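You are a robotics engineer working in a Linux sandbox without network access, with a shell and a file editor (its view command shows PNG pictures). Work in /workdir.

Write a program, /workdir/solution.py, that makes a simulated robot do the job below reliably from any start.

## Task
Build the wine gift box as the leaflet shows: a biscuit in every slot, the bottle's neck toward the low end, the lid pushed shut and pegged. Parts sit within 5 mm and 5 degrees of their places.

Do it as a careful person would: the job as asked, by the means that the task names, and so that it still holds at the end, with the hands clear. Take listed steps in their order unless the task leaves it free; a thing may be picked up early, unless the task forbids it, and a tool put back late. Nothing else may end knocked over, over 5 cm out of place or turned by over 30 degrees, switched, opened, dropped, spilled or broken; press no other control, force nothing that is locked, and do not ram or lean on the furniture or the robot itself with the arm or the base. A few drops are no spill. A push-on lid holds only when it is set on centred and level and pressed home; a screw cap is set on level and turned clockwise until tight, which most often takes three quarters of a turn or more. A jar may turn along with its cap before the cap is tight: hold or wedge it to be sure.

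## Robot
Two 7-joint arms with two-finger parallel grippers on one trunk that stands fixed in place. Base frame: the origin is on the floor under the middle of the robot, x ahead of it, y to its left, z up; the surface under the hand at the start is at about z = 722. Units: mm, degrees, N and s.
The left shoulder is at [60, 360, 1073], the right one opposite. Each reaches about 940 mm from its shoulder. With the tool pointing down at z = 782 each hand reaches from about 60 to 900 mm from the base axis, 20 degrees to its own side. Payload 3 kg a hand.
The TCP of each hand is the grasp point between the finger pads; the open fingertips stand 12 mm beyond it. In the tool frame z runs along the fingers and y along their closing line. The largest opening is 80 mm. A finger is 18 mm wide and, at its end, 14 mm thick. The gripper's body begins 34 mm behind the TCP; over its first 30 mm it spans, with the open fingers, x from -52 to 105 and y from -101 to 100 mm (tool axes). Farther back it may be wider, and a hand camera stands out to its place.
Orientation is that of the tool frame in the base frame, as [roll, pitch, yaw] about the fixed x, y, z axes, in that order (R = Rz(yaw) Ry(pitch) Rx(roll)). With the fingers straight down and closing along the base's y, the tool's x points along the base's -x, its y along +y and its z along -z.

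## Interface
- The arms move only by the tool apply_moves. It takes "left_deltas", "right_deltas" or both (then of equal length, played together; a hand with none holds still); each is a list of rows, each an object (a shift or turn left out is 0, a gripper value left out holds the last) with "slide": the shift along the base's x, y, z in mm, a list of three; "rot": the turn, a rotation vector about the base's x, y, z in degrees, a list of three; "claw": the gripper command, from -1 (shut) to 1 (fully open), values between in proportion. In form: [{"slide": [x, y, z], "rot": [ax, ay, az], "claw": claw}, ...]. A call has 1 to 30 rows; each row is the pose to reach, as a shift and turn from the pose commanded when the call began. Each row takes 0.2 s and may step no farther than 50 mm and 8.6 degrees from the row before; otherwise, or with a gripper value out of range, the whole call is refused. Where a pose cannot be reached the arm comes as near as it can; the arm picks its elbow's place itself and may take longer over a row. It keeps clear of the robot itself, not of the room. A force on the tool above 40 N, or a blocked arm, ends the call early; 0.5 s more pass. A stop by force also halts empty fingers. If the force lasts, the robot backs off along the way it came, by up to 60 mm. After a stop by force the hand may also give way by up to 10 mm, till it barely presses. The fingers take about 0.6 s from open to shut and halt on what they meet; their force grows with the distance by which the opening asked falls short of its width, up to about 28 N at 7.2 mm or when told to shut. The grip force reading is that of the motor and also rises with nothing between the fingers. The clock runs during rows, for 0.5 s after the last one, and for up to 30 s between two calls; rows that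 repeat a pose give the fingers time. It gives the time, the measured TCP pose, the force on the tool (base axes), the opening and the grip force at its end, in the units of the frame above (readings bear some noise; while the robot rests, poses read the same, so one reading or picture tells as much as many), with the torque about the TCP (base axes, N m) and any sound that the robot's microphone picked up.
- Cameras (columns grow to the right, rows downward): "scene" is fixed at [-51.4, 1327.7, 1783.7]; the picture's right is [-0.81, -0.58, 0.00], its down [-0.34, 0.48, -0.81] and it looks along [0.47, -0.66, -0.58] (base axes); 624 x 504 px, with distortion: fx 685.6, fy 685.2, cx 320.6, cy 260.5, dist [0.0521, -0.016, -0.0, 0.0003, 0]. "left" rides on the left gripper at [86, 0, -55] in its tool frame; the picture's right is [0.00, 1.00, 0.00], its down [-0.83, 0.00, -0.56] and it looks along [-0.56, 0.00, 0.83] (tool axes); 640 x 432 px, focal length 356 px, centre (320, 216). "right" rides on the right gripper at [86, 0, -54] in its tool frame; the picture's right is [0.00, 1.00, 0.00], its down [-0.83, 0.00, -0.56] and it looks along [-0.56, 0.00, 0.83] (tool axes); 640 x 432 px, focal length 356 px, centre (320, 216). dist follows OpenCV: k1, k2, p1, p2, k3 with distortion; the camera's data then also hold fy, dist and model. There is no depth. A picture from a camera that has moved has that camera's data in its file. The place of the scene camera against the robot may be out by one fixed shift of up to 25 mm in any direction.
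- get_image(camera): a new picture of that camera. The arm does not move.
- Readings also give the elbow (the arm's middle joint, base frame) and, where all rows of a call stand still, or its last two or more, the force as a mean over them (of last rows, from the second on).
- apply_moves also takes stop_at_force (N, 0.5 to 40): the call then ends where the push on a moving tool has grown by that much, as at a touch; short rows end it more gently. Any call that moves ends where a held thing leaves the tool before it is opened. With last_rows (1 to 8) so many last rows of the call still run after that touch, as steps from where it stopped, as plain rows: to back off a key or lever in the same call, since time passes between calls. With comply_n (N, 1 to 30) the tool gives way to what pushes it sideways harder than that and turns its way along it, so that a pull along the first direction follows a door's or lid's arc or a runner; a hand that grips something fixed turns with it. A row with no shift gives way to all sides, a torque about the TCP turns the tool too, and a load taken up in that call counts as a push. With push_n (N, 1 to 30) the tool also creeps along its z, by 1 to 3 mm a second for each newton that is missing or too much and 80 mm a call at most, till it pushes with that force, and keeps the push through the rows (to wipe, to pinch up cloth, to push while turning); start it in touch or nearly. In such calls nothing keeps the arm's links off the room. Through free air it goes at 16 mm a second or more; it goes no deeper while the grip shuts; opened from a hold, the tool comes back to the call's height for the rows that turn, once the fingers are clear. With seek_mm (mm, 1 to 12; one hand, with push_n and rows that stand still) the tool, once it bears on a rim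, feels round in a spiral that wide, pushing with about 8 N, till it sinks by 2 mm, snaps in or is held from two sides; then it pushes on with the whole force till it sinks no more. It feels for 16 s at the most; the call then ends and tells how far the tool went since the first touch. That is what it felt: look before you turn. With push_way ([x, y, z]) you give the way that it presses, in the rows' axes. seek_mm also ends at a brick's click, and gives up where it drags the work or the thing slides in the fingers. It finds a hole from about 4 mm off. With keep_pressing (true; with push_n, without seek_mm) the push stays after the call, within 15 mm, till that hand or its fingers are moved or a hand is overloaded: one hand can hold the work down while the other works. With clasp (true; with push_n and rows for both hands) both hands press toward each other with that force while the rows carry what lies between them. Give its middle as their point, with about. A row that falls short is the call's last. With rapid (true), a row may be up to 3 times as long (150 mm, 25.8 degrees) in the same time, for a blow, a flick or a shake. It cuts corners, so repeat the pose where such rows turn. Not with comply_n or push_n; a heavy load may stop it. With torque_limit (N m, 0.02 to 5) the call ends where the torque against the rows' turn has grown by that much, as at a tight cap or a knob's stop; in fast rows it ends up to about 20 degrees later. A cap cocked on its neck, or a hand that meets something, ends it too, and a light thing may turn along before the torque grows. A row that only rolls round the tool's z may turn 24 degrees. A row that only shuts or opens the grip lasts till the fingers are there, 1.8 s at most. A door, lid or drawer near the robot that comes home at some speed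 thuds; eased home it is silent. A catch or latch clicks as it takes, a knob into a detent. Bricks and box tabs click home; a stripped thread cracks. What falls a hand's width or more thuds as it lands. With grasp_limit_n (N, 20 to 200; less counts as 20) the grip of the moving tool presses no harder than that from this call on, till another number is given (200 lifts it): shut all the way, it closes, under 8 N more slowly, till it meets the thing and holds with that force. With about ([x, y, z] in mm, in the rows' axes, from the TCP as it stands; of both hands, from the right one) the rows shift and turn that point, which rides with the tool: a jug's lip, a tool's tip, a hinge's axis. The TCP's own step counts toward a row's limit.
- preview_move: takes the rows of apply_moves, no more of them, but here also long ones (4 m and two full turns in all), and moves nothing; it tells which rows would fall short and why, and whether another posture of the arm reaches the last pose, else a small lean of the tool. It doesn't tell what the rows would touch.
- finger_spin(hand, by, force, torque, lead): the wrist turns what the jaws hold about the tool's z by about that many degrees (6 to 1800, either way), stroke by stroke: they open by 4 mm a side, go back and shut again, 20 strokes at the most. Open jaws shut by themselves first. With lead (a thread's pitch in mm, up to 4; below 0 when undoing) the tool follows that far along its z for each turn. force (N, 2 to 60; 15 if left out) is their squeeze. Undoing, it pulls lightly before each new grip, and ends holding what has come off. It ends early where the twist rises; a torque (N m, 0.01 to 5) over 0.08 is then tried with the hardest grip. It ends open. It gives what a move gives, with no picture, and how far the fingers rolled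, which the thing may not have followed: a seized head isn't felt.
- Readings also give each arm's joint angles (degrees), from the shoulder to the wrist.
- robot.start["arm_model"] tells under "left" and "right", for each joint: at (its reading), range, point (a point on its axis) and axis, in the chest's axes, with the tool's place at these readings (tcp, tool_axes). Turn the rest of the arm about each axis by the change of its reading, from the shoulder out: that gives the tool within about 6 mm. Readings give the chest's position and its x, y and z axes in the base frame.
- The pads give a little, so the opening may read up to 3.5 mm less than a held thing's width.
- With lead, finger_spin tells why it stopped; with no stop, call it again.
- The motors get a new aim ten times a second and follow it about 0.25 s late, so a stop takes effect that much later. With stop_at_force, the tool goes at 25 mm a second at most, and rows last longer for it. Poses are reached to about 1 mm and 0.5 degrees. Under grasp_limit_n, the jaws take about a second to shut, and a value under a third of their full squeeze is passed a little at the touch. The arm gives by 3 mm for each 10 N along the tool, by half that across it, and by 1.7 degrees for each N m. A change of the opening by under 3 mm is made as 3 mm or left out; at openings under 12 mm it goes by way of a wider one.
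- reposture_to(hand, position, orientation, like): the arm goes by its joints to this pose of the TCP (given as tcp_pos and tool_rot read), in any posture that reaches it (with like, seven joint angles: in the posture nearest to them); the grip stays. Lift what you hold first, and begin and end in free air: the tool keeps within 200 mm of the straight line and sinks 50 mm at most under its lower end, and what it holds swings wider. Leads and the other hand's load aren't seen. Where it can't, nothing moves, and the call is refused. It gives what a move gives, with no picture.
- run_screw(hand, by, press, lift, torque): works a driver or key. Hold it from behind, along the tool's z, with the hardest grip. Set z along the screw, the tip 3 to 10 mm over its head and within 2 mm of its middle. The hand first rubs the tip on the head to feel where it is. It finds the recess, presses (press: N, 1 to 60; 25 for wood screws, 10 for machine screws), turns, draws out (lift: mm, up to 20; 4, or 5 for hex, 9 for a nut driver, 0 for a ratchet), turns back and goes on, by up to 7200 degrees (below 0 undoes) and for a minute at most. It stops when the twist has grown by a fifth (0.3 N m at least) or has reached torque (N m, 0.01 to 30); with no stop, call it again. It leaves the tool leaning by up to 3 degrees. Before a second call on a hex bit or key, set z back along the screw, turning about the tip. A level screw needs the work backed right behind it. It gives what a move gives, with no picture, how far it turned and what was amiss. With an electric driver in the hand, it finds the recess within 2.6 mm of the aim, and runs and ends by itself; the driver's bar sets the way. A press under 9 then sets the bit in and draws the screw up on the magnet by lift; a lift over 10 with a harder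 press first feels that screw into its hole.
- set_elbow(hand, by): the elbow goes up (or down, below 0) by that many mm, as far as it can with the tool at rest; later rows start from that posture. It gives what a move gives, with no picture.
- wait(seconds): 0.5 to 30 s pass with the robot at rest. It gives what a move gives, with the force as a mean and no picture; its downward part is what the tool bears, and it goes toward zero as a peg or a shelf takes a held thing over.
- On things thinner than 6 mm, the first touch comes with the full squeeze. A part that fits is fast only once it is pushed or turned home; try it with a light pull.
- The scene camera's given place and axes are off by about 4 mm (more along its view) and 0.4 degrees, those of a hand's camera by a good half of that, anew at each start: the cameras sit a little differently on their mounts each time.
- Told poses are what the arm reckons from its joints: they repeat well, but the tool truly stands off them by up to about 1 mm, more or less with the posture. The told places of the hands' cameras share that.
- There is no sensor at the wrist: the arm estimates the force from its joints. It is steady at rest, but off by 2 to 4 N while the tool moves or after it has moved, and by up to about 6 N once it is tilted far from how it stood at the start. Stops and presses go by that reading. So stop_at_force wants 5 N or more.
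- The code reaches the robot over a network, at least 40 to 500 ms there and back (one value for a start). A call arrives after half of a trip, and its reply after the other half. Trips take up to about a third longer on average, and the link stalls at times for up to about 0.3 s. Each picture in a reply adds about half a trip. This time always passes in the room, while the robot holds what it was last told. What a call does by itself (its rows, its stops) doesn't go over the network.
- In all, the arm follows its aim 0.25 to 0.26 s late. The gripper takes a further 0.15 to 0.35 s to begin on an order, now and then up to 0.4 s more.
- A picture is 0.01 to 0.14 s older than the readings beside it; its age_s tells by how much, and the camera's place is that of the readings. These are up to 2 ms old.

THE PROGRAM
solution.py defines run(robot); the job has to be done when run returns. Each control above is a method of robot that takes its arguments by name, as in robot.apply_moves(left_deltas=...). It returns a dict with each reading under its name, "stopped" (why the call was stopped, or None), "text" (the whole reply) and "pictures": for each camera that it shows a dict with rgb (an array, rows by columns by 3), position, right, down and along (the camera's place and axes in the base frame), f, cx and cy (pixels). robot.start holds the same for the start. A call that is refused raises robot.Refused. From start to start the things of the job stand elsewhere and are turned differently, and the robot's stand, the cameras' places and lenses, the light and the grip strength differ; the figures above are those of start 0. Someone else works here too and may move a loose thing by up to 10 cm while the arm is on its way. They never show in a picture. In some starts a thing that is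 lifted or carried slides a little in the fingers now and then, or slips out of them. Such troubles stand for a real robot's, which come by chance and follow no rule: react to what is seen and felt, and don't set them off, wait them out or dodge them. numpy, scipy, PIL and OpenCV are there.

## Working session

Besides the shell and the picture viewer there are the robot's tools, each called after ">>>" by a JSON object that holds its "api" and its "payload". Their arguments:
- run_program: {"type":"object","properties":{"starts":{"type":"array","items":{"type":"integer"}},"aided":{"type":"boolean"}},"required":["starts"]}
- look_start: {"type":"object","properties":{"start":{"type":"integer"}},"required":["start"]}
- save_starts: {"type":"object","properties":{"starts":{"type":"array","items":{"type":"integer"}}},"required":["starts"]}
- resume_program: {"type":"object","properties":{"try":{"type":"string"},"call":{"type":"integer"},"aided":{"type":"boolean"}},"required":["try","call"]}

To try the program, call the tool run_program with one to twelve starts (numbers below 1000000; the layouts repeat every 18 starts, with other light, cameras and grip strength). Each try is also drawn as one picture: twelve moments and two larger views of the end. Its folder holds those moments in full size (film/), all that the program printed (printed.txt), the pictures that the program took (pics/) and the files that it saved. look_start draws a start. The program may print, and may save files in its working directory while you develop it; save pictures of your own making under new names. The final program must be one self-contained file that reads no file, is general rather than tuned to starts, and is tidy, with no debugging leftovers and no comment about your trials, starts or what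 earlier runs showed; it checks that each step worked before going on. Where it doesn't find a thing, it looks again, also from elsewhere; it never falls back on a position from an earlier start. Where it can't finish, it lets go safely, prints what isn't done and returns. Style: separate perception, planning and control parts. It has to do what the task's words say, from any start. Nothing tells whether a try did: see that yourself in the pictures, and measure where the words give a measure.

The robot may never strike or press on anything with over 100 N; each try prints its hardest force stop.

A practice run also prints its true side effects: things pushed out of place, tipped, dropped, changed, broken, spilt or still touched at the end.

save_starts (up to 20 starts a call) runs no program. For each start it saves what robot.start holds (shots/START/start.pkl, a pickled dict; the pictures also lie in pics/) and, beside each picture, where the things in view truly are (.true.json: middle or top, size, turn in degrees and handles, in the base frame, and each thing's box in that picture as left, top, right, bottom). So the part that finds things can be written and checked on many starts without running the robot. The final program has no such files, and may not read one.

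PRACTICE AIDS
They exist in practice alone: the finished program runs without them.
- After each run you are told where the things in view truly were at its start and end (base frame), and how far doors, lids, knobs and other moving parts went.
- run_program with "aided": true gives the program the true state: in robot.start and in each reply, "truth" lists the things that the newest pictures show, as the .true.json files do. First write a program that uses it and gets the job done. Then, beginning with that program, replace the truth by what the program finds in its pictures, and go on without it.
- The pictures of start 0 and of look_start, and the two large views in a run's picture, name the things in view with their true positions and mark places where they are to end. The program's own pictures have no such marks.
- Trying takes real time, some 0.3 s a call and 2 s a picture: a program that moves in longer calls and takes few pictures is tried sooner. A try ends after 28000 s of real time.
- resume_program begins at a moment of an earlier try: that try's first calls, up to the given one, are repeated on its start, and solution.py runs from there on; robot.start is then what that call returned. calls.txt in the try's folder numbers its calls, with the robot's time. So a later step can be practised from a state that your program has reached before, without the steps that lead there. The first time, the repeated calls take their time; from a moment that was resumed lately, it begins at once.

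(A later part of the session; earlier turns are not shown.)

```bash
cd /workdir && cat src/c_vision.py; cat dev/debug.py dev/build.py dev/l.sh
```

```text
# ======================================================================================
# Perception: fitting shapes to pictures
# ======================================================================================

PROFILE_STEP = 0.5


def camera_pose(picture):
    frame = np.eye(4)
    axes = np.array([picture["right"], picture["down"], picture["along"]], float).T
    frame[:3, :3] = Rotation.from_matrix(axes).as_matrix()
    frame[:3, 3] = picture["position"]
    return frame


class View:
    """A hand camera's picture, with the tool's pose, the camera's mount on it and the hands that block the sight."""

    def __init__(self, picture, tool, mount, hands):
        self.rgb = np.asarray(picture["rgb"], np.float32)
        self.focal = np.array([picture["f"], picture.get("fy", picture["f"])])
        self.centre = np.array([picture["cx"], picture["cy"]]) - 0.5
        self.lens = np.asarray(picture.get("dist", np.zeros(5)), float)
        self.tool, self.mount, self.hands = tool, mount, hands

    @property
    def camera(self):
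        return self.tool @ self.mount

    def project(self, points):
        local = place(inv(self.camera), points)
        flat = local[..., :2] / np.maximum(local[..., 2:], 1.0)
        square = np.minimum((flat ** 2).sum(-1, keepdims=True), 2.0)
        return flat * (1 + self.lens[0] * square + self.lens[1] * square ** 2) * self.focal + self.centre

    def ray(self, pixel):
        flat = (np.asarray(pixel, float) - self.centre) / self.focal
        square = flat @ flat
        flat = flat / (1 + self.lens[0] * square + self.lens[1] * square ** 2)
        return unit(self.camera[:3, :3] @ np.r_[flat, 1.0])

    def shows(self, points, border=3):
        pixels = self.project(points)
        ahead = place(inv(self.camera), points)[..., 2] > 15
        return ahead & ((pixels > border) & (pixels < np.array(self.rgb.shape[1::-1]) - border)).all(-1)

    def colours(self, pixels):
        grid = pixels.reshape(-1, pixels.shape[-2], 2).astype(np.float32)
        values = cv2.remap(self.rgb, grid, None, cv2.INTER_LINEAR, borderMode=cv2.BORDER_REPLICATE)
        return values.reshape(*pixels.shape[:-1], 3)

    def hidden(self, points, bodies):
        """Which points lie behind a hand or one of these (shape, pose) bodies."""
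        covered = np.zeros(len(points), bool)
        for shape, frame in [*bodies, *self.hands]:
            for own, low, high in shape.blocks:
                back = inv(frame @ own)
                eye = place(back, self.camera[:3, 3])
                sight = place(back, points) - eye + 1e-9
                near, far = (low + 0.3 - eye) / sight, (high - 0.3 - eye) / sight
                enters, leaves = np.minimum(near, far).max(1), np.maximum(near, far).min(1)
                covered |= (enters < leaves) & (enters < 1) & (enters > 0)
        return covered


class Probe:
    """How sharply a picture changes across each visible edge piece of a posed shape."""

    def __init__(self, view, shape, frame, others, spread):
        eye = place(inv(frame), view.camera[:3, 3])
        edges = shape.edges_from(eye)
        ends = place(frame, edges[:, :6].reshape(-1, 3))
        seen = view.shows(ends) & ~view.hidden(ends, [*others, (shape, frame)])
        facing = (unit(eye - edges[:, :3]) * edges[:, 6:9]).sum(1) > 0.2
        long_enough = norm(np.diff(view.project(ends).reshape(-1, 2, 2), axis=1)[:, 0], axis=1) > 2
        edges = edges[seen.reshape(-1, 2).all(1) & facing & long_enough]
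        self.view, self.count = view, len(edges)
        if not self.count:
            return
        self.points = (edges[:, :3] + edges[:, 3:6]) / 2
        self.pixels = view.project(place(frame, self.points))
        dots = view.project(place(frame, np.linspace(edges[:, :3], edges[:, 3:6], 11, axis=1)[:, 1:-1]))
        normals = unit(dots[:, -1] - dots[:, 0]) @ np.array([[0, 1], [-1, 0]])
        inward = view.project(place(frame, self.points + 0.2 * edges[:, 9:12])) - self.pixels
        self.normals = normals * np.sign((normals * inward).sum(1))[:, None]
        self.rates = np.stack([self.shift(frame @ nudge(0.01 * step)) / 0.01 for step in np.eye(6)], 1)
        self.reach = int(min(np.max(np.abs(self.rates) @ spread) + 5, 70))
        self.steps = np.arange(-self.reach, self.reach + 0.1, PROFILE_STEP)
        across = self.steps[None, None, :, None] * self.normals[:, None, None]
        colours = view.colours(dots[:, :, None] + across).mean(1)
        slope = gaussian_filter1d(colours, 1.4, axis=1, order=1, mode="nearest") / PROFILE_STEP
        tone, grey = edges[:, 12:], slope.mean(2)
        change = np.hypot(grey, 1.5 * norm(slope - grey[..., None], axis=2))
        self.slope = np.where(tone == EITHER, change, np.maximum(tone * grey, 0))
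        contrast = self.slope / (uniform_filter1d(colours.mean(2), 13, axis=1) + 25)
        self.strength = contrast ** 2 / (contrast ** 2 + 0.035 ** 2)

    def shift(self, frame):
        """How far each piece moves across itself in the picture when the shape takes this pose."""
        return ((self.view.project(place(frame, self.points)) - self.pixels) * self.normals).sum(1)

    def peaks(self):
        inner = self.slope[:, 1:-1]
        tops = (inner >= self.slope[:, :-2]) & (inner > self.slope[:, 2:])
        return np.pad(tops, ((0, 0), (1, 1))) * self.strength

    def scores(self, steps, cell):
        """The edge strength that the shape gathers after each of these small steps."""
        peaks = self.peaks()
        widths = np.round(norm(self.rates * cell, axis=1) / 2 / PROFILE_STEP).astype(int)
        total = np.zeros(len(steps), np.float32)
        for row, rate, width in zip(peaks, self.rates, widths):
            row = gaussian_filter1d(maximum_filter1d(row, 2 * width + 3), 1.0)
            total += np.interp(steps @ rate, self.steps, row, left=0, right=0)
        return total

    def nearest(self, window):
        """For each piece the place of the best edge within the window, and that edge's strength."""
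        merit = self.peaks() * np.exp(-0.5 * (self.steps / (0.7 * window)) ** 2) * (np.abs(self.steps) <= window)
        rows, best = np.arange(self.count), np.clip(merit.argmax(1), 1, len(self.steps) - 2)
        before, top, after = (self.slope[rows, best + k] for k in (-1, 0, 1))
        fraction = np.clip(0.5 * (before - after) / np.minimum(before - 2 * top + after, -1e-6), -1, 1)
        return self.steps[best] + fraction * PROFILE_STEP, self.strength[rows, best] * (merit.max(1) > 0)


@dataclass
class Fit:
    frame: np.ndarray
    visible: int = 0
    matched: float = 0.0
    doubt: np.ndarray = None
    marks: tuple = ()

    @property
    def support(self):
        """The share of the visible edge pieces that the picture bears out."""
        return self.matched / max(self.visible, 1)

    def good(self, support=0.5, pieces=8):
        return self.support >= support and self.matched >= pieces


def probes_of(views, shape, frame, others, spread):
    probes = [Probe(view, shape, frame, others, spread) for view in views]
    return [probe for probe in probes if probe.count]


def best_step(probes, spread, cells=40000):
    """Searches the poses within the spread, first coarsely and then finely, for the best edge score."""
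    rates = np.percentile(np.abs(np.concatenate([probe.rates for probe in probes])), 90, axis=0)
    best, extent = np.zeros(6), np.array(spread, float)
    for _ in range(2):
        grain = 0.7
        while np.prod(2 * np.round(extent * rates / grain) + 1) > cells:
            grain *= 1.15
        halves = np.round(extent * rates / grain).astype(int)
        cell = np.where(halves > 0, extent / np.maximum(halves, 1), 0)
        axes = [middle + size * np.arange(-half, half + 1) for middle, size, half in zip(best, cell, halves)]
        steps = np.stack(np.meshgrid(*axes, indexing="ij"), -1).reshape(-1, 6)
        score = sum(probe.scores(steps, cell) for probe in probes)
        score = score - 0.02 * score.max() * ((steps / (spread + 1e-6)) ** 2).sum(1)
        best = steps[score.argmax()]
        if grain < 1:
            break
        extent = np.minimum(extent, 2 * grain / (rates + 1e-6))
    return best


def fit_shape(views, shape, guess, spread, others=(), pivot=np.eye(4)):
    """Finds a shape's pose near a guess; spread bounds the shift and turn about the pivot, in its axes."""
    spread = np.array(spread, float)
    shape = Group([(shape, np.eye(4))], pivot)
    guess = guess @ pivot
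    probes = probes_of(views, shape, guess, others, spread)
    if not probes:
        return Fit(guess @ inv(pivot), doubt=spread)
    frame = guess @ nudge(best_step(probes, spread))
    prior = np.diag(1 / (0.5 * spread + 1e-4) ** 2)
    for window in (3.0, 2.0, 1.5, 1.5):
        probes = probes_of(views, shape, frame, others, np.zeros(6))
        if not probes:
            return Fit(guess @ inv(pivot), doubt=spread)
        found = [probe.nearest(window) for probe in probes]
        misses, strengths = (np.concatenate(part) for part in zip(*found))
        rates = np.concatenate([probe.rates for probe in probes])
        step = np.zeros(6)
        for _ in range(6):
            left = misses - rates @ step
            weights = strengths / (1 + (left / (0.3 * window)) ** 2) ** 2 / 0.6 ** 2
            information = rates.T @ (weights[:, None] * rates) + prior
            step = np.linalg.solve(information, rates.T @ (weights * misses) - prior @ offset(guess, frame))
        frame = frame @ nudge(step)
    marks = [(probe.view, place(pivot, probe.points), probe.pixels + miss[:, None] * probe.normals,
              probe.normals, strength) for probe, (miss, strength) in zip(probes, found)]
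    matched = (np.minimum(2 * strengths, 1) * (np.abs(left) < 1.0)).sum()
    return Fit(frame @ inv(pivot), len(misses), matched, np.sqrt(np.diag(inv(information))), marks)


def calibrate(mount, fits):
    """The camera's mount, and the pose of a level thing, that best explain its edges as seen from many sides."""
    frame = levelled(fits[0].frame)

    def unpack(values):
        return mount @ nudge(values[:6]), frame @ pose(*values[6:9], yaw=values[9])

    def misses(values):
        trial, thing = unpack(values)
        errors = [values[:3] / 10, values[3:6] / 2]
        for view, points, pixels, normals, strengths in (mark for fit in fits for mark in fit.marks):
            view.mount = trial
            errors.append(((view.project(place(thing, points)) - pixels) * normals).sum(1) * strengths)
        return np.concatenate(errors)

    return unpack(least_squares(misses, np.zeros(10), loss="soft_l1", f_scale=0.5).x)


# ======================================================================================
# Perception: searching far and wide
# ======================================================================================

DIRECTIONS = 16


def edge_maps(views, xs, ys, z):
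    """For each direction, how clearly the pictures brighten that way on a level plane."""
    fine = [np.linspace(axis[0], axis[-1], 2 * len(axis) - 1) for axis in (xs, ys)]
    points = np.stack([*np.meshgrid(*fine, indexing="ij"), np.full((len(fine[0]), len(fine[1])), z)], -1)
    maps = np.zeros((DIRECTIONS, len(xs), len(ys)), np.float32)
    for view in views:
        shade = gaussian_filter(np.log(view.colours(view.project(points)).mean(-1) + 25), 0.8)
        along_x, along_y = np.gradient(shade)
        square = along_x ** 2 + along_y ** 2
        strength = view.shows(points, 8) * square / (square + 0.04 ** 2)
        angle = np.degrees(np.arctan2(along_y, along_x))
        for k, layer in enumerate(maps):
            facing = strength * (np.abs(wrapped(angle - 360 * k / DIRECTIONS)) < 20)
            np.maximum(layer, maximum_filter(facing, 3)[::2, ::2], out=layer)
    return maps


def candidates(views, shape, middle, radius, cell, count):
    """The level poses round a point and as high as it, at any heading, where the shape's top edges fit best."""
    edges = shape.edges_from(1000 * Z)
    edges = edges[edges[:, 8] > 0.75]
    edges = edges[::len(edges) // 90 + 1]
    points, levels = (edges[:, :2] + edges[:, 3:5]) / 2, 2 * np.round((edges[:, 2] + edges[:, 5]) / 4)
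    inward = np.degrees(np.arctan2(edges[:, 10], edges[:, 9]))
    extent = norm(points, axis=1).max()
    inner, border = int(radius / cell), int(extent / cell) + 2
    xs, ys = (centre + cell * np.arange(-inner - border, inner + border + 1) for centre in middle[:2])
    maps = {level: edge_maps(views, xs, ys, middle[2] + level) for level in set(levels)}
    size, found = 2 * inner + 1, []
    for yaw in np.arange(0, 360, min(6.0, np.degrees(1.3 * cell / extent))):
        cells = border + np.round(points @ pose(yaw=yaw)[:2, :2].T / cell).astype(int)
        ways = np.round((inward + yaw) * DIRECTIONS / 360).astype(int)
        score = np.zeros((size, size), np.float32)
        for (i, j), way, level, tone in zip(cells, ways, levels, edges[:, 12]):
            bright, dark = (maps[level][(way + turn) % DIRECTIONS, i:i + size, j:j + size]
                            for turn in (0, DIRECTIONS // 2))
            score += bright if tone == BRIGHT else dark if tone == DARK else np.maximum(bright, dark)
        tops = np.argwhere((score == maximum_filter(score, 9)) & (score > 0.8 * score.max()))[:20]
        found += [(score[i, j], xs[border + i], ys[border + j], yaw) for i, j in tops]
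    chosen = []
    for _, x, y, yaw in sorted(found, reverse=True):
        if len(chosen) < count and all(np.hypot(x - u, y - v) > 3 * cell or abs(wrapped(yaw - w)) > 15
                                       for u, v, w in chosen):
            chosen.append((x, y, yaw))
    return [pose(x, y, middle[2], yaw=yaw) for x, y, yaw in chosen]


def best_fit(views, shape, guesses, spread, others=(), pivot=np.eye(4)):
    fits = [fit_shape(views, shape, guess, spread, others, pivot) for guess in guesses]
    return max(fits, key=lambda fit: fit.matched * fit.support, default=Fit(np.eye(4)))


def red_spots(view, z):
    """The points at this height behind the picture's orange-red spots of about the peg's size."""
    red, green, blue = np.moveaxis(cv2.GaussianBlur(view.rgb, (0, 0), 1.0) + 4, -1, 0)
    mask = (red > 1.45 * green) & (red > green + 25) & (red - green > 0.74 * (red - blue))
    count, labels, stats, middles = cv2.connectedComponentsWithStats(mask.astype(np.uint8))
    eye, spots = view.camera[:3, 3], []
    for label in range(1, count):
        (width, height, area), ray = stats[label, 2:], view.ray(middles[label])
        distance = (z - eye[2]) / min(ray[2], -1e-3)
        scale = distance * (ray @ view.camera[:3, 2]) ** 1.5 / view.focal[0]
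        if 80 < area * scale ** 2 < 800 and max(width, height) * scale < 60 and distance < 600:
            if np.median((red / green)[labels == label]) < 3.3:
                spots.append(eye + distance * ray)
    return spots


# ---- development harness
import pickle as _pk, time as _time, os as _os
np.set_printoptions(suppress=True, precision=2, linewidth=220)
_S = dict(calls=0, shots=[], quiet=False, t0=_time.time(), checks=[])
def v6(T): return np.r_[T[:3, 3], Rotation.from_matrix(T[:3, :3]).as_euler('xyz', degrees=True)]
def log(*a):
    with open('log.txt', 'a') as f: print(*a, file=f)
def say(*a):
    log('>>', *a); print(*a)
def trace(h, rows, options):
    r = h.reading; n = h.name; last = rows[-1]
    extra = {k: v for k, v in r.items() if 'sound' in k or 'since' in k}
    log(f"#{_S['calls']} t{r['time']} {n[0]} n{len(rows)}", np.array(last.get('slide', [])), np.array(last.get('rot', [])), rows[0].get('claw', ''), options or '', '->', np.array(r[n + '_tcp_pos']), 'lag', difference(h.tool, h.measured)[:3].round(1), np.array(r[n + '_tool_rot']),
        'F', np.array(r[n + '_wrist_force']), 'T', np.array(r[n + '_torque']), 'gap', r[n + '_finger_gap'], r[n + '_finger_force'], 'q4,7', r[n + '_joint angles'][3], r[n + '_joint angles'][6], r['stopped'] or '', extra or '')
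    if r['stopped'] or 'seek_mm' in options: log('   TEXT', ' | '.join(l for l in r['text'].splitlines() if not l.startswith(('left_', 'right_', 'chest', 'time'))))
def keep(arms, h, picture):
    log(f"#{_S['calls']} picture {len(_S['shots'])}", h.name)
    _S['shots'].append(dict(picture=picture, tool=h.tool, mount=h.mount, gap=h.gap, hands=[(x.gap,x.tool) for x in (arms.left,arms.right)], frames={p.name:p.frame for p in arms.kit.parts}, hand=h.name, call=_S['calls'], truth=_S.get('truth')))
def truth(*names):
    T = [t for t in _S.get('truth') or [] if any(n in t['name'] or (n.isdigit() and 'biscuit' in t['name']) for n in names)]
    if T: log('   truth', *[(*[int(c) for c in t['centre']], int(t['yaw']), t['tilt']) for t in T])
def show(what, fit, ref=None):
    log('   fit', what, v6(fit.frame) if ref is None else offset(ref, fit.frame), 'doubt', fit.doubt, f'{fit.matched:.0f}/{fit.visible}')
class _Counted:
    def __init__(s, robot): s._r = robot
    def __getattr__(s, k):
        v = getattr(s._r, k)
        if k in ('start', 'Refused') or not callable(v): return v
        def call(*a, **kw):
            _S['calls'] += 1
            r = v(*a, **kw)
            if k == 'preview_move' and 'short' in r['text']: log('   preview', r['text'][:130])
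            if k == 'get_image': _S['truth'] = r.get('truth')
            return r
        return call
def checkpoint(job, label):
    _S['checks'].append(dict(label=label, call=_S['calls'], state=job_state(job)))
    _pk.dump(_S['checks'], open('checks.pkl', 'wb')); log(f"== {label} at call {_S['calls']} t={job.left.reading['time']} real {_time.time() - _S['t0']:.0f}")
def job_state(job):
    return dict(mounts={h.name: h.mount.tolist() for h in (job.left, job.right)}, parts={p.name: (None if p.frame is None else p.frame.tolist(), p.seated) for p in job.kit.parts})
def restore(job, state):
    for h in (job.left, job.right): h.mount = np.array(state['mounts'][h.name])
    for p in job.kit.parts:
        if p.name in state['parts']:
            f, p.seated = state['parts'][p.name]; p.frame = None if f is None else np.array(f)
def dev_run(robot, body):
    if RESUME:
        _S['calls'] = RESUME['call']
        r = robot.wait(seconds=0.5); st = dict(r); st['arm_model'] = RESUME['arm_model']
        st['pictures'] = {n: dict(position=[0, 0, 0], right=[1, 0, 0], down=[0, 1, 0], along=[0, 0, 1]) for n in ('left', 'right')}
        _S['calls'] += 1
    c = _Counted(robot)
    if RESUME: c.start = st
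    try: body(c)
    except Exception:
        import traceback; say(traceback.format_exc()[-900:])
    finally:
        _pk.dump(_S['shots'], open('shots.pkl', 'wb')); print('real', round(_time.time() - _S['t0']), 'calls', _S['calls'], 'pictures', len(_S['shots']))
"""build.py [final] | build.py [resume RUN LABEL] [stop LABEL] [extra FILE]"""
import sys,glob,re,pickle
a=sys.argv[1:]
src=''.join(open(f).read() for f in sorted(glob.glob('/workdir/src/*.py')))
if 'final' in a:
    src=''.join(l for l in src.splitlines(True) if not l.rstrip().endswith('#D'))
else:
    res=None
    if 'resume' in a:
        run,label=a[a.index('resume')+1:][:2]; d=glob.glob(f'/workdir/runs/{run}*')[0]
        res=[c for c in pickle.load(open(d+'/checks.pkl','rb')) if c['label']==label][0]; res['arm_model']=None; print('resume',d.split('/')[-1],'call',res['call'])
    src+='\n'+open('/workdir/dev/debug.py').read()+f"\nRESUME={res!r}\nSTOP={(a[a.index('stop')+1] if 'stop' in a else None)!r}\n"
    src+="_run=run\n"
    if 'extra' in a: src+=open(a[a.index('extra')+1]).read()
    src+="def run(robot): dev_run(robot,_run)\n"
open('/workdir/solution.py','w').write(src); compile(src,'solution.py','exec'); print(len(src.splitlines()),'lines')
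#!/bin/bash
# l.sh RUN [from-pattern] : compact log
f=$(ls -d /workdir/runs/$1*/ | head -1)log.txt
sed -e 's/stopped in row \([0-9]*\).*as was asked.*/STOP\1/' -e 's/T \[[^]]*\] //' -e "s/{'stop_at_force': \([0-9]*\)}/saf\1/" -e 's/\[0\. 0\. 0\.\]//' -e 's/  */ /g' $f | grep -v -e TEXT | cut -c1-${2:-200}
```

```bash
cd /workdir && ls runs | tail -5; bash dev/l.sh 012_start1 190 | grep -n -e '==' -e '>>' -e 'force' -e STOP | cut -c1-220; echo; bash dev/l.sh 012_start1 170 | tail -60
```

```text
011_start6
011_start7
011_start9
012_start1
012_start2
45:== survey at call 41 t=65.6 real 59
65:== clear at call 54 t=88.0 real 77
78:== pull at call 63 t=103.1 real 88
127:== biscuit_1 at call 94 t=128.4 real 118
164:== biscuit_2 at call 113 t=152.9 real 137
198:== biscuit_3 at call 132 t=177.8 real 159
235:== biscuit_4 at call 151 t=203.9 real 184
272:== biscuit_5 at call 170 t=228.0 real 210
280:#176 t234.5 l n1 [0. 0. 0.] -1.0 -> [673.7 304.2 763.6] lag [0. 0. 0.] [-179.8 0.1 179.9] F [ 0.4 -0.5 -0.8] gap 8.5 2.7 q4,7 109.5 20.5 stopped in row 1 (left hand): the force on the tool p
307:>> trouble: no way to take the biscuit 6

 fit bottom [-0.38 -0.33 0.35 0. -0. 0.09] doubt [0.07 0.14 0.11 0. 0. 0.08] 57/72
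 truth (777, 189, 743, -89, 0)
 held [-0.01 -0.13 0.01 0. -0. -0.02] [0.75 0.17 0.5 0.1 0.25 0.39] 2/4
 truth (675, 305, 749, 0, 2) (776, 324, 778, 1, 2) (830, 275, 751, 91, 3) (724, 104, 751, -89, 3) (777, 54, 751, 0, 4) (831, 105, 751, -89, 3)
 miss [-0.55 0.37 -9.65 -0. -0. 0.09]
#162 t218.8 l n2 [-0.55 0.37 0. ] [-0. -0. 0.09] -> [775.3 324.5 790.7] lag [0.3 0.4 0. ] [ 179.9 0.1 -179.4] F [-0.9 0. -0.6] gap 3.3 24.7 q4,7 83.3 14.7 
#163 t219.8 l n2 [ 0. 0. -9.65] saf8 -> [775.1 324.4 781.4] lag [0.1 0.3 0.4] [ 179.8 0.1 -179.4] F [ 0. 0.4 -0.8] gap 3.3 25.3 q4,7 82.9 14.7 
#164 picture 36 left
 fit bottom [ 0.38 0.25 -0.27 -0. -0. 0.1 ] doubt [0.08 0.16 0.11 0. 0. 0.08] 47/58
 truth (777, 189, 743, -89, 0)
 held [-0. -0.08 0. 0. -0. -0.01] [0.75 0.16 0.5 0.1 0.25 0.39] 2/4
 truth (675, 305, 749, 0, 2) (776, 325, 768, 1, 2) (830, 275, 751, 91, 3) (724, 104, 751, -89, 3) (777, 54, 751, 0, 4) (831, 105, 751, -89, 3)
 miss [ 0.02 -0.38 -0.27 -0. 0. 0.1 ]
#165 t221.0 l n2 [ 0.02 -0.38 0. ] [-0. 0. 0.1] -> [775.1 324.5 781.4] lag [0.1 0.7 0.4] [ 179.9 0. -179.4] F [-0.1 0.5 -1.1] gap 3.3 25.1 q4,7 82.9 14.7 
#166 t223.0 l n7 [ 0. 0. -10.27] saf8 -> [775. 323.9 770.8] lag [-0. 0.1 0. ] [ 179.8 0. -179.4] F [ 0.2 1. -1. ] gap 3.3 25.1 q4,7 82.4 14.8 
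#167 t224.6 l n5 [ 0. 0. -8.] saf8 -> [775.2 324.1 764.7] lag [0.2 0.3 1.9] [ 179.9 0. -179.5] F [-0.2 0.8 1.1] gap 3.3 24.6 q4,7 82.1 14.8 
 short 1.931351348074472
#168 t225.8 l n1 [0. 0. 0.] -0.65 -> [775.6 324.4 764.6] lag [0.6 0.6 1.8] [-180. 0.1 -179.2] F [0.3 1.3 3. ] gap 14.1 0.1 q4,7 82.0 14.9 
#169 t228.0 l n8 [ 0. 0. 50.] -> [774.7 323.9 812.5] lag [-0.3 0.1 -0.3] [ 179.9 0. -179.2] F [-0.2 1. -1.1] gap 14.1 0.0 q4,7 84.2 15.1 
#170 picture 37 left
 fit bottom [ 0.14 0.05 0.63 0. -0. -0.22] doubt [0.07 0.12 0.13 0. 0. 0.07] 73/83
 truth (777, 189, 743, -89, 0)
 fit seated biscuit 5 [ 0. -0.19 0.29 -0.03 -0. -0.3 ] doubt [1.99 0.18 1.9 0.94 1. 0.39] 12/16
 truth (675, 305, 749, 0, 2) (776, 325, 751, 1, 3) (830, 275, 751, 91, 3) (724, 104, 751, -89, 3) (777, 54, 751, 0, 4) (831, 105, 751, -89, 3)
== biscuit_5 at call 170 t=228.0 real 210
grip biscuit 6 [674.39 304.17 761.64 -0. -0. 0.14] 0
#172 t230.6 l n8 [-100.64 -19.59 -16.12] [-0. 0. -0.61] -0.55 -> [674.4 304.6 796.6] lag [ 0. 0.4 -0. ] [ 179.9 0.2 -179.6] F [-0.9 -0.5 0.1] gap 18.1 0.1 q4,7 110.8 20.2
#173 picture 38 left
 fit biscuit 6 [-0.23 -0.56 0.1 0. 0. -0.3 ] doubt [2.38 0.07 0.72 0. 0. 0.3 ] 14/14
 truth (675, 305, 749, 0, 2) (776, 325, 751, 1, 3) (830, 275, 751, 91, 3) (724, 104, 751, -89, 3) (777, 54, 751, 0, 4) (831, 105, 751, -89, 3)
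#174 t231.7 l n2 [ -0.23 -0.56 -18.9 ] [ 0. -0. -0.36] -> [673.9 303.8 778.1] lag [-0.3 0.2 0.4] [179.9 0.2 179.8] F [-0.7 0.1 -0.6] gap 18.1 0.0 q4,7 110.2 20.4 
#175 t233.4 l n6 [ 0. 0. -16.] saf12 -> [673.7 303.7 762.6] lag [-0.5 0.1 0.9] [179.9 0.2 179.8] F [-0.5 0.5 1.3] gap 18.1 0.0 q4,7 109.5 20.8 
#176 t234.5 l n1 [0. 0. 0.] -1.0 -> [673.7 304.2 763.6] lag [0. 0. 0.] [-179.8 0.1 179.9] F [ 0.4 -0.5 -0.8] gap 8.5 2.7 q4,7 109.5 20.5 stopped in row 1 (left hand): the
#177 t235.5 l n2 [0. 0. 0.] -> [673.8 304.2 762.5] lag [ 0.1 0. -1.1] [-179.9 0.1 179.9] F [ 0.4 -0.7 -1.1] gap 12.6 0.1 q4,7 109.4 20.6 
#178 t236.5 l n1 [0. 0. 0.] -0.55 -> [673.8 304.2 762.6] lag [ 0.1 0. -1. ] [-179.9 0.1 179.9] F [ 0.3 -0.8 -1.1] gap 17.8 0.1 q4,7 109.4 20.6 
#179 t238.3 l n6 [ 0.45 -0.6 38.15] [ 0.2 0.1 -0.05] -> [674.2 303.6 800.9] lag [ 0. -0. -0.8] [-179.9 0.1 179.9] F [ 0.1 0. -0.7] gap 17.8 0.0 q4,7 110.9 19.2 
#181 t240.8 l n9 [-56.04 7.02 184.21] [ 0.19 4. -5.09] 1.0 -> [618.2 310.1 984.6] lag [ 0.1 -0.5 -1.4] [179.8 -3.7 174.7] F [ 1.1 -0.7 -0.8] gap 79.9 0.0 q4,7 118.9 4.5 
#182 picture 39 left
 fit find biscuit 6 [630.63 285.97 747.55 -0. 0. 90.08] doubt [2.16 0.67 1.93 0. 0. 1.19] 12/16
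#184 t245.1 l n11 [ 0.05 -59.9 -5.67] [ 1.69 -4.75 49.97] 1.0 -> [618.2 250. 979.2] lag [ 0. -0.7 -0.9] [ 179.9 0.9 -135.5] F [0.6 0. 0. ] gap 79.9 0.1 q4,7 120.8 60.7 
#185 picture 40 left
 fit find biscuit 6 [666.63 170.23 748.01 -0. 0. 0.08] doubt [1.49 0.15 0.76 0. 0. 0.58] 24/32
grip biscuit 6 [666.63 170.23 762.01 -0. 0. 0.08] 0
#187 t249.0 l n10 [ 48.47 -80.49 -183.13] [ -0.39 0.95 -44.62] -0.55 -> [667.3 170.1 795.9] lag [ 0.7 -0.1 -1.1] [ 179.8 -0.3 -179.9] F [ 0. -0.6 -0.6] gap 17.8 0.1 q4,7 
#188 picture 41 left
 fit biscuit 6 [ 0.08 -1.87 -0.04 0. -0. 0.06] doubt [2.42 0.08 0.73 0. 0. 0.34] 14/14
 truth (676, 305, 749, 0, 2) (776, 325, 751, 1, 3) (830, 275, 751, 91, 3) (724, 104, 751, -89, 3) (778, 54, 751, 0, 4) (831, 105, 751, -89, 3)
#189 t250.1 l n2 [ 0.09 -1.87 -19.04] [ 0. -0.1 0.06] -> [666.8 168. 776.8] lag [ 0.1 -0.4 -1.2] [179.8 0.2 180. ] F [-0.6 -0.5 0.3] gap 17.8 0.1 q4,7 104.8 36.1 
#190 t251.9 l n6 [ 0. 0. -16.] saf12 -> [666.7 168. 762.6] lag [-0. -0.4 0.6] [179.9 0.2 179.9] F [-2.6 0.4 3. ] gap 17.8 0.1 q4,7 104.1 36.3 
#191 t253.1 l n1 [0. 0. 0.] -1.0 -> [667.4 167.7 762.7] lag [ 0.7 -0.7 0.7] [-180. 0.3 179.9] F [-0.7 0.5 4.3] gap 0.0 19.7 q4,7 104.0 36.2 
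#192 t254.1 l n2 [0. 0. 0.] -> [667.4 167.7 762.7] lag [ 0.7 -0.7 0.7] [-180. 0.3 179.9] F [-0.7 0.5 4.6] gap 0.0 19.3 q4,7 104.0 36.2 
#193 t255.7 l n1 [0. 0. 0.] -0.55 -> [667.3 167.8 762.7] lag [ 0.6 -0.6 0.7] [-180. 0.2 179.9] F [-1. 0.5 0.3] gap 18.1 0.1 q4,7 104.0 36.2 
#194 t257.5 l n6 [ 0. 0. 40.] [-0. -0. -0.] -> [666.7 168.1 800.8] lag [-0. -0.3 -1.2] [179.9 0.1 179.9] F [-0.6 1.2 -0.8] gap 18.1 0.1 q4,7 105.8 34.8 
#196 t260.1 l n9 [-53.26 18.78 184.21] [ 0.61 3.97 -17.62] 1.0 -> [613.6 187. 985.1] lag [ 0.1 -0.1 -1.1] [179.6 -3.9 162.7] F [ 0.1 -0.2 -1.1] gap 79.9 0.0 q4,7 114.0 8.
#197 picture 42 left
 fit find biscuit 6 [666.95 268.25 748.03 -0. 0. 179.97] doubt [2.25 0.44 1.94 0. 0. 0.98] 15/16
#199 t263.7 l n11 [-12.7 -58.54 -5.83] [ 0.52 -5.17 49.96] 1.0 -> [601.2 127.8 979.2] lag [ 0.4 -0.8 -1.1] [ 180. 0.8 -147.7] F [-0.2 0.5 -0.1] gap 79.9 0.1 q4,7 116.3 64
#200 picture 43 left
 fit find biscuit 6 [669.46 201.92 746.48 -0. -0. -0.29] doubt [1.7 0.15 0.85 0. 0. 0.56] 24/32
>> trouble: no way to take the biscuit 6
```

```bash
cd /workdir && bash dev/l.sh 012_start2 170 | tail -70 | awk '{c[$0]++; if (c[$0]<3) print}' | tail -30; cat dev/vis.py; cat dev/ik.py | head -40
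```

```text
#42 t65.6 l n11 [ 4.06 -19.32 0. ] [ 0. 0. 50.] 1.0 -> [863.8 137.1 848.8] lag [-0.4 -0.2 -0.1] [-179.9 16. -144.1] F [ 0.7 -0.7 -1. ] gap 80.0 0.1 q4,7 41.3 57.3 
#43 picture 13 left
 fit peg [883.07 151.86 734.84 -0. 0. 0. ] doubt [0.15 0.08 0.18 0. 0. 0. ] 42/46
 truth (883, 151, 750, 0, 0)
== survey at call 43 t=65.6 real 60
 preview left hand would fall short: row 1, 2, 3, 4 (row 1: the arm is stretched; short by 27.0 mm and 31.0 degrees; another posture of the
 preview left hand would fall short: row 1, 2, 3, 4 (row 1: the arm is stretched; short by 27.0 mm and 31.0 degrees; another posture of the
 preview left hand would fall short: row 1, 2, 3, 4, 5, 6 (row 1: the arm is stretched; short by 27.0 mm and 31.0 degrees; another posture 
 preview left hand would fall short: row 1, 2, 3, 4, 5, 6 (row 1: the arm is stretched; short by 27.0 mm and 31.0 degrees; another posture 
 preview left hand would fall short: row 1, 2, 3, 4 (row 1: the arm is stretched; short by 24.0 mm and 50.0 degrees; another posture of the
 preview left hand would fall short: row 1, 2, 3, 4 (row 1: the arm is stretched; short by 24.0 mm and 50.0 degrees; another posture of the
 preview left hand would fall short: row 1, 2, 3, 4, 5 (row 1: the arm is stretched; short by 24.0 mm and 50.0 degrees; another posture of 
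 preview left hand would fall short: row 1, 2, 3, 4, 5, 6 (row 1: the arm is stretched; short by 24.0 mm and 50.0 degrees; another posture 
 preview left hand would fall short: row 1, 2, 3, 4 (row 1: the arm is stretched; short by 28.0 mm and 14.0 degrees; another posture of the
 preview left hand would fall short: row 1, 2, 3, 4 (row 1: the arm is stretched; short by 28.0 mm and 14.0 degrees; another posture of the
 preview left hand would fall short: row 1, 2, 3, 4, 5, 6 (row 1: the arm is stretched; short by 28.0 mm and 14.0 degrees; another posture 
 preview left hand would fall short: row 1, 2, 3, 4, 5, 6 (row 1: the arm is stretched; short by 28.0 mm and 14.0 degrees; another posture 
 preview left hand would fall short: row 1, 2, 3, 4 (row 1: the arm is stretched; short by 22.0 mm and 61.0 degrees; another posture of the
 preview left hand would fall short: row 1, 2, 3, 4 (row 1: the arm is stretched; short by 22.0 mm and 61.0 degrees; another posture of the
 preview left hand would fall short: row 1, 2, 3, 4, 5 (row 1: the arm is stretched; short by 22.0 mm and 61.0 degrees; another posture of 
 preview left hand would fall short: row 1, 2, 3, 4, 5 (row 1: the arm is stretched; short by 22.0 mm and 61.0 degrees; another posture of 
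 preview left hand would fall short: row 1, 2, 3, 4 (row 1: the arm is stretched; short by 29.0 mm and 26.0 degrees; another posture of the
 preview left hand would fall short: row 1, 2, 3, 4 (row 1: the arm is stretched; short by 29.0 mm and 26.0 degrees; another posture of the
 preview left hand would fall short: row 1, 2, 3, 4, 5, 6 (row 1: the arm is stretched; short by 29.0 mm and 26.0 degrees; another posture 
 preview left hand would fall short: row 1, 2, 3, 4, 5, 6 (row 1: the arm is stretched; short by 29.0 mm and 26.0 degrees; another posture 
 preview left hand would fall short: row 1, 2, 3, 4 (row 1: the arm is stretched; short by 19.0 mm and 73.0 degrees; another posture of the
 preview left hand would fall short: row 1, 2, 3, 4 (row 1: the arm is stretched; short by 19.0 mm and 73.0 degrees; another posture of the
 preview left hand would fall short: row 1, 2, 3, 4, 5 (row 1: the arm is stretched; short by 19.0 mm and 73.0 degrees; another posture of 
 preview left hand would fall short: row 1, 2, 3, 4, 5 (row 1: the arm is stretched; short by 19.0 mm and 73.0 degrees; another posture of 
>> trouble: no way to take the peg
import sys,pickle,glob,time
for f in sorted(glob.glob('/workdir/src/[abc]_*.py')): exec(compile(open(f).read(),f,'exec'))
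np.set_printoptions(suppress=True,precision=2,linewidth=200)
NOM=np.eye(4); _a=np.radians(55.8); NOM[:3,:3]=np.array([[0,1,0],[-np.sin(_a),0,-np.cos(_a)],[-np.cos(_a),0,np.sin(_a)]]).T; NOM[:3,3]=86,0,-54.5
def toolof(r,h): return pose(*r[h+'_tcp_pos'],*r[h+'_tool_rot'])
def oldviews(path,hand='left'):
    out=[]
    for s in pickle.load(open(path,'rb')):
        if hand not in s['pictures']: continue
        p=s['pictures'][hand]
        if 'read' in s: T=toolof(s['read'],hand); out.append(View(p,T,inv(T)@camera_pose(p),s['read'][hand+'_finger_gap']))
        else: out.append(View(p,camera_pose(p)@inv(NOM),NOM,80))
    return out
def draw(view,items,sc=2,others=()):
    im=cv2.resize(view.rgb.astype(np.uint8),None,fx=sc,fy=sc,interpolation=cv2.INTER_CUBIC)
    for i,(sh,fr) in enumerate(items):
        p=Probe(view,sh,fr,[x for j,x in enumerate(items) if j!=i]+list(others),np.zeros(6))
        if not p.count: continue
        m,s=p.nearest(2.0)
        for uv,n,mm,ss in zip(p.pixels,p.normals,m,s):
            c=(0,255,0) if ss>.25 and abs(mm)<1 else (255,255,0) if ss>.25 else (255,0,0)
            t=np.array([-n[1],n[0]]); a=((uv+.5)*sc-.5-3*t)*16; b=((uv+.5)*sc-.5+3*t)*16
            cv2.line(im,tuple(int(x) for x in a),tuple(int(x) for x in b),c,1,cv2.LINE_AA,4)
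    return im
def save(ims,path='/tmp/m.png',cols=2):
    while len(ims)%cols: ims=ims+[ims[0]*0]
    cv2.imwrite(path,np.vstack([np.hstack(ims[i:i+cols]) for i in range(0,len(ims),cols)])[...,::-1])
def v6(T): return np.r_[T[:3,3],Rotation.from_matrix(T[:3,:3]).as_euler('xyz',degrees=True)]
KIT=dict(board=(BOARD,pose(725,190,734)),bottom=(BOTTOM,pose(800,190,752,yaw=-90)),s1=(SIDE,pose(725,385.5,734)),s2=(SIDE,pose(725,440.5,734)),tall=(TALL_END,pose(650,498,734)),low=(LOW_END,pose(800,498,734)),by=(BODY_YOKE,pose(650,555,734)),ny=(NECK_YOKE,pose(800,555,734)),bottle=(BOTTLE,pose(725,-25,769)),lid=(LID,pose(725,-145,748)),**{'b%d'%k:(BISCUIT,pose(675,135+34*k,749)) for k in range(6)})
def rest(n): return [v for k,v in KIT.items() if k!=n]
def views(run):
    S=pickle.load(open(glob.glob(f'/workdir/runs/{run}*/shots.pkl' if '_' not in run else f'/workdir/runs/{run}/shots.pkl')[0],'rb'))
    return [View(s['picture'],s['tool'],s['mount'],[(hand_shape(g,2),t) for g,t in s.get('hands',[(s['gap'],s['tool'])])]) for s in S],S
def checks(run): return {c['label']:c for c in pickle.load(open(glob.glob(f'/workdir/runs/{run}*/checks.pkl' if '_' not in run else f'/workdir/runs/{run}/checks.pkl')[0],'rb'))}
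import numpy as np, pickle
from scipy.spatial.transform import Rotation as Rot
np.set_printoptions(suppress=True,precision=1,linewidth=200)
def rv(v): return Rot.from_rotvec(np.asarray(v,float), degrees=True).as_matrix()
def stretch(hand,p,R):
    sh=np.array([60,360 if hand=='left' else -360,1073.]); v=sh-p; u=-R[:,2]; a=v@u
    d=np.hypot(a-207,np.sqrt(v@v-a*a)-88); c=(d*d-326.6**2-392.7**2)/(2*326.6*392.7)
    return round(d,1), round(26.8+np.degrees(np.arccos(c)),1) if c<1 else None
def tool(yaw=0,tilt=0): return rv([0,0,yaw])@rv([0,tilt,0])@np.diag([-1.,1,-1])
```

```bash
cd /workdir && sed -n 279,283p runs/012_start1/log.txt | cut -c1-900; ls runs/012_start1; sed -n 170,182p runs/012_start1/calls.txt | cut -c1-250; grep -n "gap [0-9]\.[0-9] 2" runs/012_start1/log.txt | grep -e '-1.0 ' | cut -c1-260
```

```text
#175 t233.4 l n6 [  0.   0. -16.] [0. 0. 0.]  {'stop_at_force': 12} -> [673.7 303.7 762.6] lag [-0.5  0.1  0.9] [179.9   0.2 179.8] F [-0.5  0.5  1.3] T [-0.12  0.04 -0.06] gap 18.1 0.0 q4,7 109.5 20.8  
#176 t234.5 l n1 [0. 0. 0.] [0. 0. 0.] -1.0  -> [673.7 304.2 763.6] lag [0. 0. 0.] [-179.8    0.1  179.9] F [ 0.4 -0.5 -0.8] T [ 0.11  0.   -0.13] gap 8.5 2.7 q4,7 109.5 20.5 stopped in row 1 (left hand): the force on the tool passed its limit at 40 N (the readings are from after the stop); the commanded pose is now the measured one 
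   TEXT left joints allow a turn about the tool's z of: [250.0, -150.0] | stops so far: 1, the hardest at 40 N | stopped in row 1 (left hand): the force on the tool passed its limit at 40 N (the readings are from after the stop); the commanded pose is now the measured one
#177 t235.5 l n2 [0. 0. 0.] [0. 0. 0.]   -> [673.8 304.2 762.5] lag [ 0.1  0.  -1.1] [-179.9    0.1  179.9] F [ 0.4 -0.7 -1.1] T [ 0.04 -0.04 -0.23] gap 12.6 0.1 q4,7 109.4 20.6  
#178 t236.5 l n1 [0. 0. 0.] [0. 0. 0.] -0.55  -> [673.8 304.2 762.6] lag [ 0.1  0.  -1. ] [-179.9    0.1  179.9] F [ 0.3 -0.8 -1.1] T [ 0.04 -0.03 -0.24] gap 17.8 0.1 q4,7 109.4 20.6  
calls.txt
checks.pkl
film
film.png
log.txt
pics
printed.txt
shots.pkl
solution.py
170 228.1 s get_image
171 228.3 s preview_move
172 230.6 s apply_moves
173 230.6 s get_image
174 231.7 s apply_moves
175 233.4 s apply_moves
176 234.5 s apply_moves
177 235.5 s apply_moves
178 236.5 s apply_moves
179 238.3 s apply_moves
180 238.4 s preview_move
181 240.8 s apply_moves
182 240.9 s get_image
98:#81 t111.1 l n1 [0. 0. 0.] [0. 0. 0.] -1.0  -> [672.  134.4 765. ] lag [0.1 0.4 0.8] [ 180.    25.  -179.2] F [-1.3  0.6  2.5] T [ 0.1  -0.15  0.11] gap 3.3 24.9 q4,7 115.5 43.5  
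135:#100 t136.8 l n1 [0. 0. 0.] [0. 0. 0.] -1.0  -> [675.5 168.4 762.7] lag [0.8 0.6 1. ] [179.9   0.  179.7] F [-0.4  0.5  1.8] T [ 0.12 -0.15 -0.1 ] gap 3.3 25.2 q4,7 102.3 32.8  
172:#119 t159.8 l n1 [0. 0. 0.] [0. 0. 0.] -1.0  -> [675.2 202.3 762.8] lag [0.7 0.2 1.1] [-180.     0.2 -179.9] F [0.3 0.6 3.1] T [ 0.06  0.03 -0.21] gap 3.3 24.9 q4,7 104.9 30.3  
206:#138 t186.1 l n1 [0. 0. 0.] [0. 0. 0.] -1.0  -> [674.2 236.7 762.5] lag [-0.2  0.2  0.7] [-179.9    0.1 -179.7] F [ 0.3 -0.2  2.2] T [ 0.12 -0.03 -0.21] gap 3.3 25.0 q4,7 106.9 27.6  
243:#157 t212.5 l n1 [0. 0. 0.] [0. 0. 0.] -1.0  -> [674.7 270.2 762.6] lag [0.3 0.1 1. ] [179.9   0.  179.8] F [0.2 0.6 2.7] T [ 0.    0.01 -0.04] gap 3.3 25.2 q4,7 108.1 24.5  
280:#176 t234.5 l n1 [0. 0. 0.] [0. 0. 0.] -1.0  -> [673.7 304.2 763.6] lag [0. 0. 0.] [-179.8    0.1  179.9] F [ 0.4 -0.5 -0.8] T [ 0.11  0.   -0.13] gap 8.5 2.7 q4,7 109.5 20.5 stopped in row 1 (left hand): the force on the tool passed its limit at 40 N (the
```

```bash
cd /workdir && python3 dev/v.py 012_start1 38 41 37 39 && cat dev/v.py
```

```text
exec(open('/workdir/dev/vis.py').read())
S=pickle.load(open(glob.glob(f'/workdir/runs/{sys.argv[1]}*/shots.pkl')[0],'rb'))
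ims=[]
for i in map(int,sys.argv[2:]):
    im=S[i]['picture']['rgb'].copy(); cv2.putText(im,f"{i} #{S[i]['call']}",(4,14),0,.5,(0,255,0)); ims.append(im)
save(ims,cols=3 if len(ims)>4 else 2 if len(ims)>1 else 1)
```

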